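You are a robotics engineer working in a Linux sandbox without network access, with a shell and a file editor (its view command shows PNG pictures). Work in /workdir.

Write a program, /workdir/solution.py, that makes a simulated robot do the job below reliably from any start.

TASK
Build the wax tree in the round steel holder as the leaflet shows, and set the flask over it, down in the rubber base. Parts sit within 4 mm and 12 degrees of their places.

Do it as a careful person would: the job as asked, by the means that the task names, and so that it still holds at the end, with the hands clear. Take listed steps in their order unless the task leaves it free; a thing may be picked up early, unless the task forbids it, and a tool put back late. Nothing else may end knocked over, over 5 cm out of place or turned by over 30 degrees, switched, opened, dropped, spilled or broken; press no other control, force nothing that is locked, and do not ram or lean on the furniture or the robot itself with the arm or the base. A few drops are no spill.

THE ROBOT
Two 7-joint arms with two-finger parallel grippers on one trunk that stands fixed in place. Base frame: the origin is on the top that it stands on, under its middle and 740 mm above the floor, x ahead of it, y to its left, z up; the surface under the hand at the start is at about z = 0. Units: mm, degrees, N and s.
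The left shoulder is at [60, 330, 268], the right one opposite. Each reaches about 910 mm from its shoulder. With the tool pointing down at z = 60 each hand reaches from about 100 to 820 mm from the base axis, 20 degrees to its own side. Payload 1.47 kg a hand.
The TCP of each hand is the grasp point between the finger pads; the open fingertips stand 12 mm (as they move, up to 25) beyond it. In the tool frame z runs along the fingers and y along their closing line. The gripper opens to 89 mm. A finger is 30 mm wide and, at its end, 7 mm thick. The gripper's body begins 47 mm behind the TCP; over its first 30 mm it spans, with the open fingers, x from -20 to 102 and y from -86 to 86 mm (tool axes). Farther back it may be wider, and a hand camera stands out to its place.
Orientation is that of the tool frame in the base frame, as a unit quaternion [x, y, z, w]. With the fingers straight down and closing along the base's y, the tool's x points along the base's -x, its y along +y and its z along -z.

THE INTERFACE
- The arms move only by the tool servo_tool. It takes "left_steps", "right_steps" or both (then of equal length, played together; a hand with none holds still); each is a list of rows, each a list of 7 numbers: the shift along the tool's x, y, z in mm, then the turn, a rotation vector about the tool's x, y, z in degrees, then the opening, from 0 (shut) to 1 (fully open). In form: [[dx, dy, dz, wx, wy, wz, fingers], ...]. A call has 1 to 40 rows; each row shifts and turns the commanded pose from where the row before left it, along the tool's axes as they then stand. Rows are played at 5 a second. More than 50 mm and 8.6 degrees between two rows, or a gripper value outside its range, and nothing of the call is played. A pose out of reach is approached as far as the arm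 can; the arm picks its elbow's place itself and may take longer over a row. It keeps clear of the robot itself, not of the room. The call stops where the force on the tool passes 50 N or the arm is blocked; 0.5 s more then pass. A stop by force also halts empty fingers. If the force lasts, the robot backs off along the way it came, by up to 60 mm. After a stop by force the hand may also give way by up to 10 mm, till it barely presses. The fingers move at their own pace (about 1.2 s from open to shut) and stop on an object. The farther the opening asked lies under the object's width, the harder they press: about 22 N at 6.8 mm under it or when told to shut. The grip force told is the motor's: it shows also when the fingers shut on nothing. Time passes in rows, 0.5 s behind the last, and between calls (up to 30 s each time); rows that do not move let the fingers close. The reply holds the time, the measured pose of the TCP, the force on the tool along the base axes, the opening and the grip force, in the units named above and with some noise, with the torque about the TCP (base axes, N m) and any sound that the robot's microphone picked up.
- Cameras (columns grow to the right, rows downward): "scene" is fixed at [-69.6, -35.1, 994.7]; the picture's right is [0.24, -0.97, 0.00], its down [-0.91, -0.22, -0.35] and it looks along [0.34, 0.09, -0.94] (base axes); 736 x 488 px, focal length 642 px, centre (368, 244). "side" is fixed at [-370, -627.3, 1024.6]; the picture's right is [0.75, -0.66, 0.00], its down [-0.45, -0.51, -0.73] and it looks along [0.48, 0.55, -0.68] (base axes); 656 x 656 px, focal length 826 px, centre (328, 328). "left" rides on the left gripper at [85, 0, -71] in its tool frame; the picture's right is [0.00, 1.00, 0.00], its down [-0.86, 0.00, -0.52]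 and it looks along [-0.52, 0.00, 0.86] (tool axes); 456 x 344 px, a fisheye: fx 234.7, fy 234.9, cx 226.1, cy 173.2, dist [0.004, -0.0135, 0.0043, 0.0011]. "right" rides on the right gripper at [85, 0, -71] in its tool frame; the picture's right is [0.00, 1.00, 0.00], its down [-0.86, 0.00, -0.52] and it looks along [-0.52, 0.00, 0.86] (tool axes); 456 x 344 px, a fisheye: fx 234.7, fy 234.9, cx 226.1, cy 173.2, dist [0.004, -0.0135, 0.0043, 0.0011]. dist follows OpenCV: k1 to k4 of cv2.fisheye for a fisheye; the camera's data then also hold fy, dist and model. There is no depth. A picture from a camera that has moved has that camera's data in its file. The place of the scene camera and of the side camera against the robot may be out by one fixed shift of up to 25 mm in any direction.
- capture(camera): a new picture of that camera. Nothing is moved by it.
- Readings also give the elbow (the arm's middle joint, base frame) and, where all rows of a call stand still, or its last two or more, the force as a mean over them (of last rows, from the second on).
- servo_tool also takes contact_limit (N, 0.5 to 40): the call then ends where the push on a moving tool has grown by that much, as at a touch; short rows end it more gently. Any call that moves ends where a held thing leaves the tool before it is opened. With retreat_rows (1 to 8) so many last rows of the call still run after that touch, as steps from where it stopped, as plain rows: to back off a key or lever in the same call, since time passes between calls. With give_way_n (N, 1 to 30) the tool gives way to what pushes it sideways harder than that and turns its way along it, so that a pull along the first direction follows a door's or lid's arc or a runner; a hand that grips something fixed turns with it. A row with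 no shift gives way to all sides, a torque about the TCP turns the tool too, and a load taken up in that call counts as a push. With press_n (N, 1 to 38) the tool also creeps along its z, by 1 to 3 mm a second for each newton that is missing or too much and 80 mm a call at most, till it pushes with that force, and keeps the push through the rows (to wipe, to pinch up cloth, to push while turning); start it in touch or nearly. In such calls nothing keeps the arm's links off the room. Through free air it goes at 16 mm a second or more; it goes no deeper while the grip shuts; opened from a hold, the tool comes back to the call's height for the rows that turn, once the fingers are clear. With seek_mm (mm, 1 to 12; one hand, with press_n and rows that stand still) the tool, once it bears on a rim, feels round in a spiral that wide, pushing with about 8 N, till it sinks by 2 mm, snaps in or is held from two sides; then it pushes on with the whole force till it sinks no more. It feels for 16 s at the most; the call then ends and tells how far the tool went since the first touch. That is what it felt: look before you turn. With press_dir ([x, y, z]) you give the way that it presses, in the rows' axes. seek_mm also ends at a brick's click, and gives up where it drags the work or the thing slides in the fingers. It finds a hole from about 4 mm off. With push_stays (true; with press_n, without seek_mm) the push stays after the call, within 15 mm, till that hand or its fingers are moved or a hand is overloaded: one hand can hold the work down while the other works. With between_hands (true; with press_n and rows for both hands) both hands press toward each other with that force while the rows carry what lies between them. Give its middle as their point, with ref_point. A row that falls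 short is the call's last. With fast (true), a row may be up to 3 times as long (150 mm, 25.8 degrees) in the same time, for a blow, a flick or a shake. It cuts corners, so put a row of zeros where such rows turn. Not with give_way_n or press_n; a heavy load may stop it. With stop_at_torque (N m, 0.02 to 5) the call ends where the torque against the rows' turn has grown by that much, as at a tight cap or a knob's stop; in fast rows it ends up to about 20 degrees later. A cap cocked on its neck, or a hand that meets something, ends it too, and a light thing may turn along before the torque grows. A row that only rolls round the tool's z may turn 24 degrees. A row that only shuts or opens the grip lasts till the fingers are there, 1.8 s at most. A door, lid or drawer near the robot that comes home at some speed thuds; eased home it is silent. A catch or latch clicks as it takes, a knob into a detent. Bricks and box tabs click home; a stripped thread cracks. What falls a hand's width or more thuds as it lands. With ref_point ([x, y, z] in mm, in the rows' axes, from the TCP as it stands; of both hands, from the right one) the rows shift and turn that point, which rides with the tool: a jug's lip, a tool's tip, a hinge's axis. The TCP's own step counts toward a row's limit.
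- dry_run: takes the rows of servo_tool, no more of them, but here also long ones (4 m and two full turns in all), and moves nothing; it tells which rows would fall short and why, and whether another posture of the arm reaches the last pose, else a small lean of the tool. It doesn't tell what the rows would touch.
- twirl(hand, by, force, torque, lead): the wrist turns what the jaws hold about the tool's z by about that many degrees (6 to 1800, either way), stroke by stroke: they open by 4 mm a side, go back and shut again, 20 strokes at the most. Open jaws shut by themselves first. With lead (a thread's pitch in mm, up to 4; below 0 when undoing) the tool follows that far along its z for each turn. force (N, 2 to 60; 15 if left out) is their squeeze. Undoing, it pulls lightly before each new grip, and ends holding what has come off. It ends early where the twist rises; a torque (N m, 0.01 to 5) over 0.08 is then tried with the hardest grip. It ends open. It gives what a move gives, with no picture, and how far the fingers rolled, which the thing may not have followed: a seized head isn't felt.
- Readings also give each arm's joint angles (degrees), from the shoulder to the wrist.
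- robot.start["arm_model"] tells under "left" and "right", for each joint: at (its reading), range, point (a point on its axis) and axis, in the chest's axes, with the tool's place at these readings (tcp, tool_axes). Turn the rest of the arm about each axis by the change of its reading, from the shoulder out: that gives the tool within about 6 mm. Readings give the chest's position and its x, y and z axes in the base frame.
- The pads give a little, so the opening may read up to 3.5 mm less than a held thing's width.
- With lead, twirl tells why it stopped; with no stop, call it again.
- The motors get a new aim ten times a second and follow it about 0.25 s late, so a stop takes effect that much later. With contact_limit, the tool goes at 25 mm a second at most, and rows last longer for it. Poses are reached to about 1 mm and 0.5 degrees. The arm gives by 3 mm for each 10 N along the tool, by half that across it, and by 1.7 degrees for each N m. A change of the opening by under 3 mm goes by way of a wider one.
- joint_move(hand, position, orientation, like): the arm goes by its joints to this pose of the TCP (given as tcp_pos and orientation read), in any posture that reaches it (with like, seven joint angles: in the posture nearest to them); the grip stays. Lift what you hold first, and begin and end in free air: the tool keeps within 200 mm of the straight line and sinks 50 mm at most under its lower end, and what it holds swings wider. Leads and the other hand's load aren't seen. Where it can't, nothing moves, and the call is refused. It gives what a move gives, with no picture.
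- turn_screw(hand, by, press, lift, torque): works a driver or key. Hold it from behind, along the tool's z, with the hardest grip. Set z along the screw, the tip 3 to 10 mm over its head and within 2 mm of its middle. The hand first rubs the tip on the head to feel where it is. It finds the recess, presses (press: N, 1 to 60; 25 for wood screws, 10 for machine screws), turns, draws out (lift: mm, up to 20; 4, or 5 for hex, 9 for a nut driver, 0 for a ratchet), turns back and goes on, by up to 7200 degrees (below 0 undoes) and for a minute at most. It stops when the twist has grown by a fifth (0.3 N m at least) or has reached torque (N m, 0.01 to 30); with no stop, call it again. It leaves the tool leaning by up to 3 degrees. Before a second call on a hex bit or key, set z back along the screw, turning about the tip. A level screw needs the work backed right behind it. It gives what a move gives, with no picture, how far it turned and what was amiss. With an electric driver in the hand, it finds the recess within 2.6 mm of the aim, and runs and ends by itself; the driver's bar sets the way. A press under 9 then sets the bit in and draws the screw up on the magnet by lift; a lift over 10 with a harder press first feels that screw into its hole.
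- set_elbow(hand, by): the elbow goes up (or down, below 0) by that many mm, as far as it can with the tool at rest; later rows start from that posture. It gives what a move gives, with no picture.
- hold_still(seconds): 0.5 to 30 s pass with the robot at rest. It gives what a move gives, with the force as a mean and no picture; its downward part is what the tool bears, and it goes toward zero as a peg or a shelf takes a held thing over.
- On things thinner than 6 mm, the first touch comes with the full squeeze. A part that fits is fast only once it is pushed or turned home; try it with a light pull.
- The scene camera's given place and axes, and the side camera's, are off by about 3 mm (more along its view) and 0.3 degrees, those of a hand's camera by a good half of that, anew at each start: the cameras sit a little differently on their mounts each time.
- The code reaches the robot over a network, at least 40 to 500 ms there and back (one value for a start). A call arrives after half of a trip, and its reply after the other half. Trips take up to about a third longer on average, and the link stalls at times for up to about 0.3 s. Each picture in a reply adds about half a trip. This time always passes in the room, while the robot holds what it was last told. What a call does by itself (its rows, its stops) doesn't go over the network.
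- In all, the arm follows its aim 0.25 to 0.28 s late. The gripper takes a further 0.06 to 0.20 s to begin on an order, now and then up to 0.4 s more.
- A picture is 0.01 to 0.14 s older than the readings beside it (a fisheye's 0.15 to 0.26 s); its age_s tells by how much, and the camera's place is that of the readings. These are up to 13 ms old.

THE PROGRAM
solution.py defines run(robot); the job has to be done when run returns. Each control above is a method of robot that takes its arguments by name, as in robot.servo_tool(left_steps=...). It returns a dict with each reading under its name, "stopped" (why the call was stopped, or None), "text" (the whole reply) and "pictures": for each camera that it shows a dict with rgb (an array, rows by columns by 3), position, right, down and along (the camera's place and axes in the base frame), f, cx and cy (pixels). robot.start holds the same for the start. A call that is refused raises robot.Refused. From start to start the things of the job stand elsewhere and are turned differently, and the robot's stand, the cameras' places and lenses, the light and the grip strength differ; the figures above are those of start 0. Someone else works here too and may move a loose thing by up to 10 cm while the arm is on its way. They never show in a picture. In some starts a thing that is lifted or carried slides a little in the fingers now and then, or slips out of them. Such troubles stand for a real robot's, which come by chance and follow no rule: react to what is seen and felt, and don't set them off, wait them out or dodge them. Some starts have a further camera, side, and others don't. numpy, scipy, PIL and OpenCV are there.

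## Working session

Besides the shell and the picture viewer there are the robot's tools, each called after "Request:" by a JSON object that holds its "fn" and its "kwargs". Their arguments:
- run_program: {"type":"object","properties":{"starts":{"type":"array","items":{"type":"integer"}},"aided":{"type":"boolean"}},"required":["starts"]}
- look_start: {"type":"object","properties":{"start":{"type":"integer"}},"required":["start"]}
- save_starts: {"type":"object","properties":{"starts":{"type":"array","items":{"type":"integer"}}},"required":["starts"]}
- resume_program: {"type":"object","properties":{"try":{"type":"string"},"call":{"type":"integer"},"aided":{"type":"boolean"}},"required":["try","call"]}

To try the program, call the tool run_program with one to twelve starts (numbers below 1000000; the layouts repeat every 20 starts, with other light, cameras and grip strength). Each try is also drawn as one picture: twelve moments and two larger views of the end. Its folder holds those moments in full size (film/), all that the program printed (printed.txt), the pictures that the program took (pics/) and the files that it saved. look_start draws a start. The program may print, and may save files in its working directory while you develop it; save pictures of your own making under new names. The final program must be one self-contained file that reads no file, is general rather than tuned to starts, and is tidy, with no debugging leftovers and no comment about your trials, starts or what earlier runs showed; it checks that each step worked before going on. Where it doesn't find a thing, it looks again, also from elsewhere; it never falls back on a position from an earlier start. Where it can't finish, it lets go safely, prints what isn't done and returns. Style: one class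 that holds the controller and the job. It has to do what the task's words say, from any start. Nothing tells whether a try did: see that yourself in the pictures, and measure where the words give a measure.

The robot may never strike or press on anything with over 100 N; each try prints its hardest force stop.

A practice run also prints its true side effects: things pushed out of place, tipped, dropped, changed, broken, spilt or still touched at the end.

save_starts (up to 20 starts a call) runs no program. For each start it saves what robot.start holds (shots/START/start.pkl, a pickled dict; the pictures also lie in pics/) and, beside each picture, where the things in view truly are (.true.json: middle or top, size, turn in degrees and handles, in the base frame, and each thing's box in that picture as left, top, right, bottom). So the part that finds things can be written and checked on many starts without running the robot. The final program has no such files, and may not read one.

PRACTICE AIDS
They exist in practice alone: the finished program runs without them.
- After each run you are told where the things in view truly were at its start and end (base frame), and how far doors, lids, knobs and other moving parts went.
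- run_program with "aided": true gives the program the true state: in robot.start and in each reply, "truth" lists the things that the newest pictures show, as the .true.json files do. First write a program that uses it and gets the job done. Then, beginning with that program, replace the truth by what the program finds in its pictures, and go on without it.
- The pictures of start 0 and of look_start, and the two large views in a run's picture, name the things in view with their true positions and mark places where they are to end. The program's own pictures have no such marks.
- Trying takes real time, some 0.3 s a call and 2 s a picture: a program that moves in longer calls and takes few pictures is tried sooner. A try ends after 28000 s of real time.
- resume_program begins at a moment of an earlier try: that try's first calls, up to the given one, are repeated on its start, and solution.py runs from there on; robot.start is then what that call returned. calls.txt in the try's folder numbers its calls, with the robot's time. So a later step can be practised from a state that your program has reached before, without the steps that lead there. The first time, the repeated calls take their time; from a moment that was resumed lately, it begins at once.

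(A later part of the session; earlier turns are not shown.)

View /workdir/v/l.png

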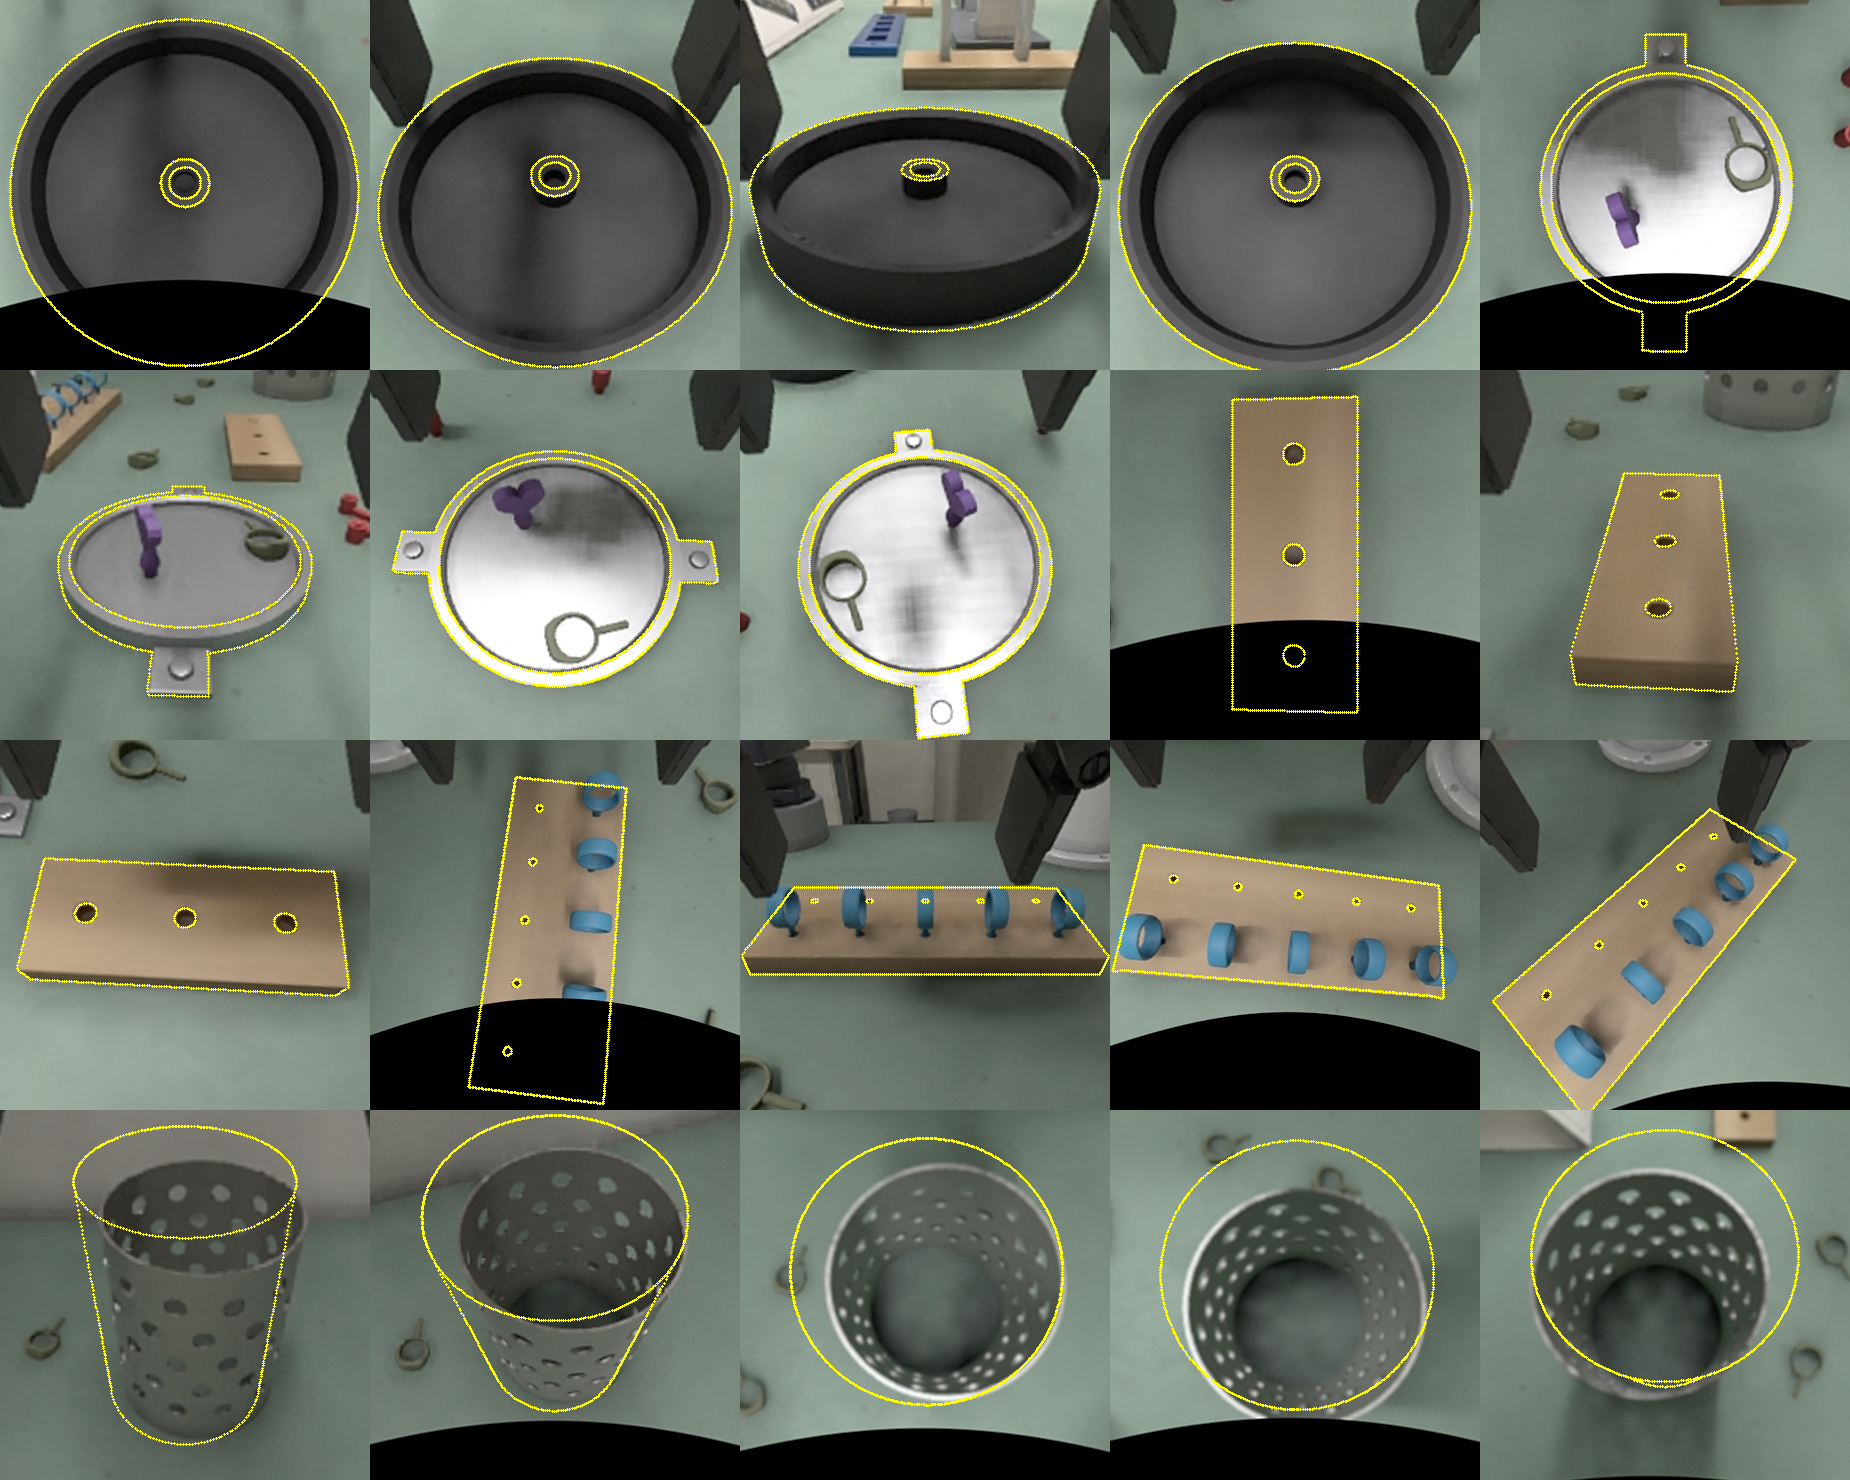

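```bash
cd /workdir; ls -la; cat base.py; cat cam.py; cat crops.py; cat tr.py
```

```text
total 100
drwxr-xr-x  7 agent agent 4096 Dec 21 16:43 .
drwxr-xr-x 22 root  root  4096 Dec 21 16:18 ..
-rw-r--r--  1 agent agent 5106 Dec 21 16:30 base.py
-rw-r--r--  1 agent agent 1524 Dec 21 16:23 cam.py
-rw-r--r--  1 agent agent 1070 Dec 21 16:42 crops.py
-rw-r--r--  1 agent agent 1645 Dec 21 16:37 ex.py
-rw-r--r--  1 agent agent 6619 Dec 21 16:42 fit0.py
-rw-r--r--  1 agent agent 1118 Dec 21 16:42 g1.py
-rw-r--r--  1 agent agent 1352 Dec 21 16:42 g2.py
-rw-r--r--  1 agent agent 1984 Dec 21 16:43 g3.py
-rw-r--r--  1 agent agent 1056 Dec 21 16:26 kin0.py
-rw-r--r--  1 agent agent 1594 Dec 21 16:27 ov.py
drwxr-xr-x  2 agent agent 4096 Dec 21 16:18 pics
-rw-r--r--  1 agent agent  812 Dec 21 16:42 q1.pkl
-rw-r--r--  1 agent agent 1504 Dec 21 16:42 q2.pkl
-rw-r--r--  1 agent agent 1396 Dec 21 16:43 q3.pkl
drwxr-xr-x  6 agent agent 4096 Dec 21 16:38 runs
drwxr-xr-x 22 agent agent 4096 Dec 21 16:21 shots
-rw-r--r--  1 agent agent 6751 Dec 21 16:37 solution.py
drwxr-xr-x  3 agent agent 4096 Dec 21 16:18 start0
-rw-r--r--  1 agent agent  653 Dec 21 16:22 tr.py
drwxr-xr-x  2 agent agent 4096 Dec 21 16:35 v
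import numpy as np, cv2, json, pickle
from scipy.spatial.transform import Rotation as Rot
np.set_printoptions(precision=2,suppress=True,linewidth=200)
DOWN=np.diag([-1.,1,-1])
def _r(a,i,j):
    a=np.radians(np.asarray(a,float));R=np.zeros(a.shape+(3,3));k=3-i-j
    R[...,k,k]=1;R[...,i,i]=R[...,j,j]=np.cos(a);R[...,j,i]=np.sin(a);R[...,i,j]=-np.sin(a);return R
def rx(a): return _r(a,1,2)
def ry(a): return _r(a,2,0)
def rz(a): return _r(a,0,1)
M=np.diag([1.,-1,1]);SH=np.array([60.,-330,268]);U=np.array([52.5,0,293]);V=np.array([-77.5,0,342.5]);T6=np.array([-76,0,246.8]);FL=np.diag([-1.,-1,1])
LO=np.array([-175,-116,-175,-3,-175,-95,-175.]);HI=np.array([175,118,175,181,175,178,175.])
def fk(h,q):
    q=np.asarray(q,float)
    R3=rz(q[...,0])@ry(q[...,1])@rz(q[...,2]);E=SH+R3@U;R4=R3@ry(q[...,3]);W=E+R4@V;R6=R4@rz(q[...,4])@ry(q[...,5]);p=W+R6@T6;R=R6@rz(q[...,6])@FL
    if h=='left': return p@M,M@R@M,E@M
    return p,R,E
def ik(h,p,R,step=2):
    p=np.array(p,float)
    if h=='left': p=M@p;R=M@R@M
    q7=np.arange(-172,173,step);R6=R@FL@rz(-q7);w=p-R6@T6-SH;d=np.linalg.norm(w,axis=1)
    c=(d*d-U@U-V@V)/(2*np.linalg.norm(U)*np.linalg.norm(V));ok=abs(c)<1
    q7,R6,w,d,c=q7[ok],R6[ok],w[ok],d[ok],c[ok]
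    q4=np.degrees(np.arccos(c)+np.arctan2(U[0],U[2])-np.arctan2(V[0],V[2]))
    w4=ry(-q4)@U+V;w6=np.einsum('nji,nj->ni',R6,w)
    rr=np.hypot(w6[:,0],w6[:,2]);out=[]
    for sg in (1,-1):
        with np.errstate(invalid='ignore'): q6=np.degrees(-np.arctan2(w6[:,0],w6[:,2])+sg*np.arccos(w4[:,2]/rr))
        q6=(q6+180)%360-180
        w5=np.einsum('nij,nj->ni',ry(q6),w6)
        q5=np.degrees(np.arctan2(w4[:,1],w4[:,0])-np.arctan2(w5[:,1],w5[:,0]));q5=(q5+180)%360-180
        R3=R6@ry(-q6)@rz(-q5)@ry(-q4)
        for s2 in (1,-1):
            q2=s2*np.degrees(np.arccos(np.clip(R3[:,2,2],-1,1)));q1=np.degrees(np.arctan2(s2*R3[:,1,2],s2*R3[:,0,2]));q3=np.degrees(np.arctan2(s2*R3[:,2,1],-s2*R3[:,2,0]))
            out.append(np.stack([q1,q2,q3,q4,q5,q6,q7],1))
    q=np.concatenate(out);return q[((q>LO+2)&(q<HI-2)).all(1)]
class B:
    def __init__(s,robot):
        s.r=robot; s.last=robot.start; s.g={h:min(1,s.last[h+'_gripper_width']/89) for h in('left','right')}
        s.cmd={h:s.pose(h) for h in s.g}; s.verbose=True
    def pose(s,h):
        return np.array(s.last[h+'_tcp_pos']),Rot.from_quat(s.last[h+'_orientation']).as_matrix()
    def q(s,h): return np.array(s.last[h+'_joint angles'])
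    def rows(s,h,p,R,g=None,step=40,turn=8):
        p0,R0=s.cmd[h]; p=np.array(p,float)
        w=Rot.from_matrix(R0.T@R).as_rotvec()
        n=int(max(1,np.ceil(np.linalg.norm(p-p0)/step),np.ceil(np.degrees(np.linalg.norm(w))/turn)))
        if g is not None: s.g[h]=g
        rows=[];Rc=R0
        for i in range(n):
            rows.append([*(Rc.T@(p-p0)/n),*np.degrees(w/n),s.g[h]]); Rc=Rc@Rot.from_rotvec(w/n).as_matrix()
        return [[float(x) for x in r] for r in rows]
    def log(s,h,p,R,tag=''):
        q,Q=s.pose(h);L=s.last
        extra=[l for l in L['text'].split('\n') if not (l.split(':')[0] in L and not l.startswith(('sound','stopped'))) and 'allow a turn' not in l and not l.startswith(('chest','stops so','hardest'))]
        if s.verbose: print(tag,h[0],L['time_s'],np.round(p,1),'e',np.round(q-p,1),np.round(np.degrees(Rot.from_matrix(Q@R.T).as_rotvec()),1),'F',L[h+'_wrist_force'],'w',L[h+'_gripper_width'],L[h+'_gripper_force'],'q',s.q(h).round().astype(int),'el',np.round(L[h+'_elbow']).astype(int),extra or '')
    def move(s,h,p=None,R=None,g=None,step=40,turn=8,still=0,**kw):
        p=s.cmd[h][0] if p is None else np.array(p,float); R=s.cmd[h][1] if R is None else R
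        rows=s.rows(h,p,R,g,step,turn);rows+=[[0,0,0,0,0,0,s.g[h]]]*still
        s.last=s.r.servo_tool(**{h+'_steps':rows},**kw)
        s.cmd[h]=(p,R)
        if s.last['stopped'] or 'short' in s.last['text'] or 'press_n' in kw: s.cmd[h]=s.pose(h)
        s.log(h,p,R)
        return s.last
    def jm(s,h,p,R,like=None):
        kw={} if like is None else {'like':[float(x) for x in like]}
        try: s.last=s.r.joint_move(hand=h,position=[float(x) for x in p],orientation=[float(x) for x in Rot.from_matrix(R).as_quat()],**kw)
        except s.r.Refused as e: print('REFUSED',e); return False
        s.cmd[h]=(np.array(p,float),R); s.log(h,np.array(p,float),R,'JM'); return True
    def cap(s,c):
        return s.r.capture(camera=c)
    def truth(s,name,cams=('scene',)):
        out=[]
        for c in cams:
            t=s.cap(c)['truth']
            out+=[x for x in (t['things'] if isinstance(t,dict) else t) if name in x['name']]
        return out
def posture(h,p,R,q0=None):
    Q=ik(h,p,R,1)
    if not len(Q): return None
    E=fk(h,Q)[2]
    c=(np.maximum(0,abs(Q)-[130,90,130,165,130,150,150])**2).sum(1)*.3+np.maximum(0,540-E[:,2])+abs(Q[:,4])*.3+abs(Q[:,2])*.1
    if h=='left': c+=np.maximum(0,E[:,1]-320)*10
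    if q0 is not None: c+=abs(Q-q0).sum(1)*.2
    return Q[c.argmin()]
def go(b,h,p,R):
    q=posture(h,p,R,b.q(h))
    if q is None: print('no ik',p);return False
    return b.jm(h,p,R,q)
def tool(yaw,tilt=0): return rz(yaw)@ry(-tilt)@DOWN
import numpy as np, cv2, json
class Cam:
    def __init__(s,p):
        s.p=np.array(p['position'],float); R=np.array([p['right'],p['down'],p['along']],float)
        u,_,vt=np.linalg.svd(R); s.R=u@vt
        s.f=p['f']; s.fy=p.get('fy',p['f']); s.cx=p['cx']; s.cy=p['cy']; s.k=p.get('dist'); s.fish=p.get('model')=='fisheye'
        s.rgb=p.get('rgb')
    def proj(s,P):
        q=(np.asarray(P,float)-s.p)@s.R.T
        if s.fish:
            r=np.hypot(q[...,0],q[...,1])+1e-12; t=np.arctan2(r,q[...,2]); t2=t*t; k=s.k
            d=t*(1+t2*(k[0]+t2*(k[1]+t2*(k[2]+t2*k[3]))))/r
        else: d=1/q[...,2]
        return np.stack([s.cx+s.f*q[...,0]*d,s.cy+s.fy*q[...,1]*d],-1)
    def ray(s,uv):
        uv=np.asarray(uv,float); x=(uv[...,0]-s.cx)/s.f; y=(uv[...,1]-s.cy)/s.fy
        if s.fish:
            d=np.hypot(x,y)+1e-12; t=d.copy(); k=s.k
            for _ in range(8):
                t2=t*t; t=d/(1+t2*(k[0]+t2*(k[1]+t2*(k[2]+t2*k[3]))))
            v=np.stack([x/d*np.sin(t),y/d*np.sin(t),np.cos(t)],-1)
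        else:
            v=np.stack([x,y,np.ones_like(x)],-1); v/=np.linalg.norm(v,axis=-1,keepdims=True)
        return v@s.R
    def onz(s,uv,z=0):
        v=s.ray(uv); return s.p+v*((z-s.p[2])/v[...,2])[...,None]
def load(png):
    p=json.load(open(png[:-4]+'.json')); p['rgb']=cv2.imread(png)[...,::-1].copy(); return Cam(p)
def tri(cs,uvs):
    A=np.zeros((3,3));b=np.zeros(3)
    for c,uv in zip(cs,uvs):
        v=c.ray(uv);M=np.eye(3)-np.outer(v,v);A+=M;b+=M@c.p
    return np.linalg.solve(A,b)
from cam import *
import glob,sys
def crop(c,P,mm=40,out=440,gam=.7):
    P=np.array(P,float);v=P-c.p;d=np.linalg.norm(v);v/=d
    r=np.cross(v,[0,0,1.]) if abs(v[2])<.97 else -c.R[0]
    r=r-v*(r@v);r/=np.linalg.norm(r);dn=np.cross(v,r)
    g=(np.arange(out)-out/2+.5)*2*mm/out
    X=P+g[None,:,None]*r+g[:,None,None]*dn
    uv=c.proj(X).astype(np.float32)
    im=cv2.remap(c.rgb[...,::-1],uv[...,0],uv[...,1],cv2.INTER_CUBIC)
    im=np.clip((im/255.)**gam*255,0,255).astype(np.uint8)
    def pr(Q):
        Q=np.asarray(Q,float)-c.p;s=d/(Q@v);return np.stack([(Q@r)*s,(Q@dn)*s],-1)*out/2/mm+out/2-.5
    return np.ascontiguousarray(im),pr
def sheet(ims,n=4,name='v/l.png'):
    while len(ims)%n: ims.append(ims[0]*0)
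    cv2.imwrite(name,np.vstack([np.hstack(ims[i:i+n]) for i in range(0,len(ims),n)]))
def poly(im,pr,Q,col=(0,255,255),closed=True):
    cv2.polylines(im,[np.round(pr(Q)*16).astype(np.int32)],closed,col,1,cv2.LINE_AA,4)
def circ(c,r,n=48):
    a=np.linspace(0,2*np.pi,n,endpoint=False);return np.array(c,float)+r*np.stack([np.cos(a),np.sin(a),0*a],1)
import json,glob,pickle
def truth(s):
    T=[]
    for f in glob.glob(f'/workdir/shots/{s}/pics/*.true.json'):
        for t in json.load(open(f))['things']:
            if not any(u['name']==t['name'] and u['centre']==t['centre'] for u in T): T.append(t)
    return sorted(T,key=lambda t:t['name'])
if __name__=='__main__':
  for s in range(20):
    T=truth(s)
    print(s,len(T),' | '.join('%s %d,%d,%d y%d t%d'%(''.join(w[0] for w in t['name'].split()),*t['centre'],t['yaw'],t['tilt']) for t in T if 'blue' not in t['name'] or t['tilt']>0), '|| blue', [(int(t['centre'][0]),int(t['centre'][1]),int(t['yaw'])) for t in T if 'blue' in t['name']][::4])
```

```bash
cd /workdir; cat fit0.py; cat g3.py; cat ex.py; ls runs runs/005 runs/005/* | head -80
```

```text
from crops import *
from base import rx,ry,rz
from scipy.spatial.transform import Rotation as Rot
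from scipy.ndimage import gaussian_filter1d
import copy
def ring(r,z,x=0,y=0,n=24):
    a=np.linspace(0,2*np.pi,n,endpoint=False);return np.stack([x+r*np.cos(a),y+r*np.sin(a),z+0*a],1)
def lathe(prof,x=0,y=0,n=24): return np.concatenate([ring(r,z,x,y,n) for r,z in prof])
def box(x0,x1,y0,y1,z0,z1): return np.array([[x,y,z] for x in(x0,x1) for y in(y0,y1) for z in(z0,z1)],float)
def trunk(p,L):
    return [lathe([(p['pr']-p['ch'],0),(p['pr'],p['ch']),(p['pr'],L-p['ch']),(p['pr']-p['ch'],L)]),lathe([(p['r'],p['z0']),(p['r'],L-p['z1'])])]
def runner(p):
    H=[lathe([(p['hr'],0),(p['hr'],p['hz'])])]
    for k in range(5):
        R=rz(72*k);H+=[lathe([(p['sr'],0),(p['sr'],p['sz'])],p['R'])@R.T,(lathe([(p['ar'],5),(p['ar'],26)],n=8)[:,[2,1,0]]+[0,0,p['az']])@R.T]
    return H
def band(secs,cz,n=24):
    S=[]
    for k in range(n+1):
        a=2*np.pi*k/n;S.append(np.array([[r*np.sin(a),w,cz+r*np.cos(a)] for r,w in secs(a)]))
    return [np.concatenate(S[k:k+2]) for k in range(n)]
def stem(p,top): return lathe([(p['sr']-p['ch'],0),(p['sr'],p['ch']),(p['sr'],top)],n=12)
def signet(p):
    def secs(a):
        a=np.degrees(abs((a+np.pi)%(2*np.pi)-np.pi))
        ro=np.interp(a,[0,15,30,45,60,90,180],[p['o0'],p['o15'],p['o30'],p['o45'],p['o60'],p['o90'],p['o180']]);w=np.interp(a,[0,30,60,90,135,180],[p['w0'],p['w30'],p['w60'],p['w90'],p['w135'],p['w180']]);c=p['c']
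        return [(p['ri'],s*(w-c)) for s in(1,-1)]+[((p['ri']+ro)/2,s*w) for s in(1,-1)]+[(ro,s*(w-p['c2'])) for s in(1,-1)]
    return band(secs,p['cz'])+[stem(p,p['cz']-p['ri']-.5)]
def blue(p):
    def secs(a): return [(r,s*w) for s in(1,-1) for r,w in((p['ri'],p['w']-.4),(p['ri']+.7,p['w']),(p['ro']-p['c'],p['w']),(p['ro'],p['w']*.5))]
    return band(secs,p['cz'])+[stem(p,p['cz']-p['ri']-.5)]
def heart(p):
    H=[lathe([(2.7,0),(3.4,.7),(3.4,7)]),lathe([(p['cr'],p['z0']),(p['cr'],p['z1']),(p['cr2'],p['z2'])])]
    for s in(1,-1):
        d=np.concatenate([ring(p['lr'],0,s*p['lx'],p['lz']),[[s*p['bx'],p['bz'],0],[-s*p['bx'],p['bz'],0]]]);H.append(np.concatenate([np.c_[d[:,0],np.full(len(d),t*p['w']),d[:,1]] for t in(1,-1)]))
    return H
def contour(H,cam,step=1.5,curves=()):
    V=np.concatenate(list(H)+list(curves));uv=cam.proj(V);lo=np.floor(uv.min(0))-4;size=(np.ceil(uv.max(0))+4-lo).astype(int)
    mask=np.zeros((size[1]*4,size[0]*4),np.uint8);I=[];J=[];o=0
    for h in H:
        u=uv[o:o+len(h)].astype(np.float32);k=cv2.convexHull(u,returnPoints=False)[:,0]
        cv2.fillConvexPoly(mask,np.round((u[k]-lo)*4*16).astype(np.int32),1,8,4);I.append(k+o);J.append(np.roll(k,-1)+o);o+=len(h)
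    nh=sum(len(i) for i in I)
    for c in curves: k=np.arange(len(c));I.append(k+o);J.append(np.roll(k,-1)+o);o+=len(c)
    I=np.concatenate(I);J=np.concatenate(J);d=uv[J]-uv[I];L=np.linalg.norm(d,axis=1)+1e-9;cum=np.r_[0,np.cumsum(L)]
    s=np.arange(step/2,cum[-1],step);e=np.searchsorted(cum,s)-1;t=(s-cum[e])/L[e];n=np.c_[d[e,1],-d[e,0]]/L[e,None];u=uv[I[e]]+d[e]*t[:,None]
    ok=np.ones(len(e),bool)
    for off in(.6,2):
        q=np.round((u+n*off-lo)*4).astype(int);ok&=mask[q[:,1],q[:,0]]==0
    ok|=e>=nh
    return I[e][ok],J[e][ok],t[ok],n[ok]
def measure(cam,uv,n,rng,col=None):
    s=np.arange(-rng-2,rng+2.01,.5);X=(uv[:,None]+s[None,:,None]*n[:,None]).astype(np.float32)
    P=cv2.remap(cam.rgb.astype(np.float32),X[...,0],X[...,1],cv2.INTER_CUBIC)
    if col is None: g=np.linalg.norm(gaussian_filter1d(P,1.3,axis=1,order=1),axis=2)
    else:
        c=np.array(col)/np.linalg.norm(col);v=np.linalg.norm(P-(P@c)[...,None]*c,axis=2);g=gaussian_filter1d(v,1.5,axis=1,order=1)
    k=(g*np.exp(-.5*(s/rng)**2))[:,4:-4].argmax(1)+4;i=np.arange(len(k))
    for _ in range(2): k=np.clip(k+(g[i,k+1]>g[i,k]).astype(int)-(g[i,k-1]>g[i,k]),2,len(s)-3)
    a,b,c=g[i,k-1],g[i,k],g[i,k+1];den=a-2*b+c
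    off=s[k]+.5*np.clip(.5*(a-c)/np.minimum(den,-1e-6),-1,1)
    h,w=cam.rgb.shape[:2];ok=(uv[:,0]>4)&(uv[:,0]<w-5)&(uv[:,1]>4)&(uv[:,1]<h-5)
    return off,np.clip(b/2,0,1)*ok
def shifted(c,d):
    o=copy.copy(c);o.p=c.p+np.array(d[:3])@c.R;o.R=Rot.from_rotvec(np.radians(d[3:6])).as_matrix()@c.R;return o
def solve(jobs,p,free,rngs=(5,4,3,2,2,1.5,1.5,1.5),grad=False):
    """jobs: (model(p)->(hulls,curves), cams, colour, camera key)"""
    names=list(free);x0=np.array([p[k] for k in names],float);sig=np.array([free[k] for k in names]);x=x0.copy()
    P=lambda x:{**p,**dict(zip(names,x))}
    cal=lambda q,key:[q.get(key+str(i),0) for i in range(6)]
    for it,rng in enumerate(rngs):
        obs=[];q=P(x)
        for ji,(m,cams,col,key) in enumerate(jobs):
            H,Cv=m(q);V=np.concatenate(list(H)+list(Cv))
            for c in cams:
                c2=shifted(c,cal(q,key));I,J,t,n=contour(H,c2,curves=Cv);uv=c2.proj(V[I]*(1-t[:,None])+V[J]*t[:,None]);off,w=measure(c,uv,n,rng,None if grad and it>3 else col)
                obs.append((ji,c,I,J,t,n,(uv*n).sum(1)+off,w))
        def res(x,split=False):
            q=P(x);Vs=[np.concatenate(sum(map(list,j[0](q)),[])) for j in jobs]
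            r=[(shifted(c,cal(q,jobs[ji][3])).proj(Vs[ji][I]*(1-t[:,None])+Vs[ji][J]*t[:,None])*n).sum(1)-y for ji,c,I,J,t,n,y,w in obs]
            return r if split else np.concatenate(r)
        w0=np.concatenate([o[-1] for o in obs]);r=res(x);Jm=np.stack([(res(x+np.eye(len(x))[i]*.01)-r)/.01 for i in range(len(x))],1);dx=np.zeros(len(x))
        for _ in range(5):
            w=w0/(1+((r+Jm@dx)/(rng/4))**2)/.25
            A=Jm.T@(Jm*w[:,None])+np.diag(1/sig**2);dx=-np.linalg.solve(A,Jm.T@(w*r)+(x-x0)/sig**2)
        x=x+dx
    print('median |r|',[round(float(np.median(abs(r))),2) for r in res(x,True)])
    sd=np.sqrt(np.diag(np.linalg.inv(A)))
    print(', '.join('%s=%.2f(%.2f)'%(k,v,s) for k,v,s in zip(names,x,sd)))
    return P(x)
def show(jobs,q,mm=None,n=4,name='v/l.png',out=440):
    ims=[]
    for m,cams,col,key in jobs:
        H,Cv=m(q);V=np.concatenate(list(H)+list(Cv));c0=(V.max(0)+V.min(0))/2
        for c in cams:
            c2=shifted(c,[q.get(key+str(i),0) for i in range(6)]);im,pr=crop(c2,c0,mm or np.linalg.norm(V-c0,axis=1).max()*1.15,out);I,J,t,_=contour(H,c2,curves=Cv)
            for u in pr(V[I]*(1-t[:,None])+V[J]*t[:,None]): cv2.circle(im,tuple(int(a) for a in np.round(u)),1,(0,255,255),-1)
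            ims.append(im)
    sheet(ims,n,name)
def place(H,q,k,z=0,tilt=0):
    R=rz(q.get(k+'a',0))@rx(q.get(k+'t',tilt))@ry(q.get(k+'u',0));return [h@R.T+[q[k+'x'],q[k+'y'],q.get(k+'z',z)] for h in H]
def sub(q,k): return {a[len(k):]:b for a,b in q.items() if a.startswith(k)}
from fit0 import *
import pickle
C=[load(f) for f in sorted(glob.glob('runs/004_start0/pics/*_right.png'))[1:]]
D=[load(f) for f in sorted(glob.glob('runs/005_start0/pics/*_right.png'))[1:]]
L=[load(f) for f in sorted(glob.glob('runs/005_start0/pics/*_left.png'))[1:]]
q1=pickle.load(open('q1.pkl','rb'));cal={k:v for k,v in q1.items() if k[0]=='c'}
p=dict(cal,bx=404,by=-260,hx=342,hy=-66,ha=0,sx=400,sy=101,sa=0,rx=204,ry=147,ra=-6.3,fx=450,fy=303)
p.update({'B.'+k:v for k,v in dict(r=56,z=19,r1=8,z1=17,r2=5,r3=51,z3=16,r4=51,z4=4).items()})
p.update({'H.'+k:v for k,v in dict(r=63,z=10,r1=57,r2=57,z2=4,w=12,l=85,lz=4,s=74,sr=4.5,sz=6).items()})
p.update({'S.'+k:v for k,v in dict(w=24,l=63,z=14,d=38,r=4).items()})
p.update({'R.'+k:v for k,v in dict(w=41,l=104,z=14,d=40,r=2.5,x=-20).items()})
p.update({'F.'+k:v for k,v in dict(r=50,z=150).items()})
def M(f,k):
    def m(q):
        H,Cv=f(sub(q,k.upper()+'.'));return place(H,q,k),place(Cv,q,k)
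    return m
base=lambda p:([lathe([(p['r'],0),(p['r'],p['z'])],n=64)],[ring(p['r1'],p['z1']),ring(p['r2'],p['z1'])])
hold=lambda p:([lathe([(p['r'],0),(p['r'],p['z'])],n=64),box(-p['w'],p['w'],-p['l'],-50,0,p['lz']),box(-p['w'],p['w'],50,p['l'],0,p['lz'])],[ring(p['r1'],p['z'],n=64)])
small=lambda p:([box(-p['w'],p['w'],-p['l'],p['l'],0,p['z'])],[ring(p['r'],p['z'],0,k*p['d']) for k in(-1,0,1)])
rack=lambda p:([box(-p['w'],p['w'],-p['l'],p['l'],0,p['z'])],[ring(p['r'],p['z'],p['x'],k*p['d']) for k in(-2,-1,0,1,2)])
flask=lambda p:([lathe([(p['r'],0),(p['r'],p['z'])],n=64)],[ring(p['r'],p['z'],n=64)])
jobs=[(M(base,'b'),C[:4],None,'c'),(M(hold,'h'),D[:4],None,'c'),(M(small,'s'),D[5:8],None,'c'),(M(rack,'r'),D[8:12],None,'c'),(M(flask,'f'),D[17:19]+L[:3],None,'c')]
for j,k in zip(jobs,'bhsrf'):
    p=solve([j],p,{a:3 for a in p if a[0]==k and a[1] in 'xya'},rngs=(10,8,6,5))
    p=solve([j],p,{a:3 for a in p if a[0].lower()==k},rngs=(6,6,5,4,3,2,2,1.5,1.5))
show(jobs,p,n=5,out=370)
pickle.dump(p,open('q3.pkl','wb'))
def run(robot):
    b=B(robot);h='right';b.verbose=False
    go(b,'left',[300,300,380],tool(-90))
    def view(c,yaw,tilt,off,zt,dmin=105,h='right'):
        R=tool(yaw,tilt);cam=R@np.array([85,0,-71]);v=R@np.array([-np.sin(np.radians(off)),0,np.cos(np.radians(off))])
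        tip=R@np.array([0,0,13.]);low=tip[2]-15*abs(np.sin(np.radians(tilt)))
        d=(zt-c[2]-low+cam[2])/-v[2]
        d=max(d,dmin)
        p=np.array(c)-v*d-cam
        if go(b,h,p,R): b.cap(h);print('view',c,yaw,tilt,off)
    for yaw,tilt,off in ((90,0,5),(90,20,35),(180,0,20),(-90,0,20),(-20,0,20)): view([342,-68,5],yaw,tilt,off,75,150)
    for yaw,tilt,off in ((90,0,0),(90,20,35),(180,0,20)): view([400,98,10],yaw,tilt,off,60,120)
    for yaw,tilt,off in ((90,0,0),(180,20,35),(180,0,10),(135,0,20)): view([203,130,12],yaw,tilt,off,65,130)
    go(b,h,[300,0,150],tool(90))
    for g in (.5,.3,.12,0,1):
        b.move(h,g=g,still=5);b.cap(h);print(b.last['right_gripper_width'])
    b.move(h,[330,100,230])
    for yaw,tilt,off in ((90,0,20),(90,20,30),(70,20,10)): view([450,303,100],yaw,tilt,off,200,170)
    go(b,h,[300,-150,250],tool(90))
    for yaw,tilt,off in ((90,0,10),(180,0,10),(-90,0,20)): view([450,303,140],yaw,tilt,off,200,130,'left')
    for yaw,tilt,off in ((-90,0,5),(180,0,25),(-90,20,35),(-20,0,20)): view([302,71,4],yaw,tilt,off,60,105,'left')
    # each hand looks at the other one
    go(b,'left',[330,110,200],tool(0-20))
    go(b,h,[330,-90,230],tool(90,35));b.cap(h)
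    go(b,'left',[330,110,200],tool(-90));b.cap(h)
    b.move('left',g=.12,still=6);b.cap(h)
    go(b,'left',[330,110,200],tool(180));b.cap(h);b.cap('side');b.cap('scene')
runs:
002_start0
003_start0
004_start0
005_start0ls: cannot access 'runs/005': No such file or directory
ls: cannot access 'runs/005/*': No such file or directory
```

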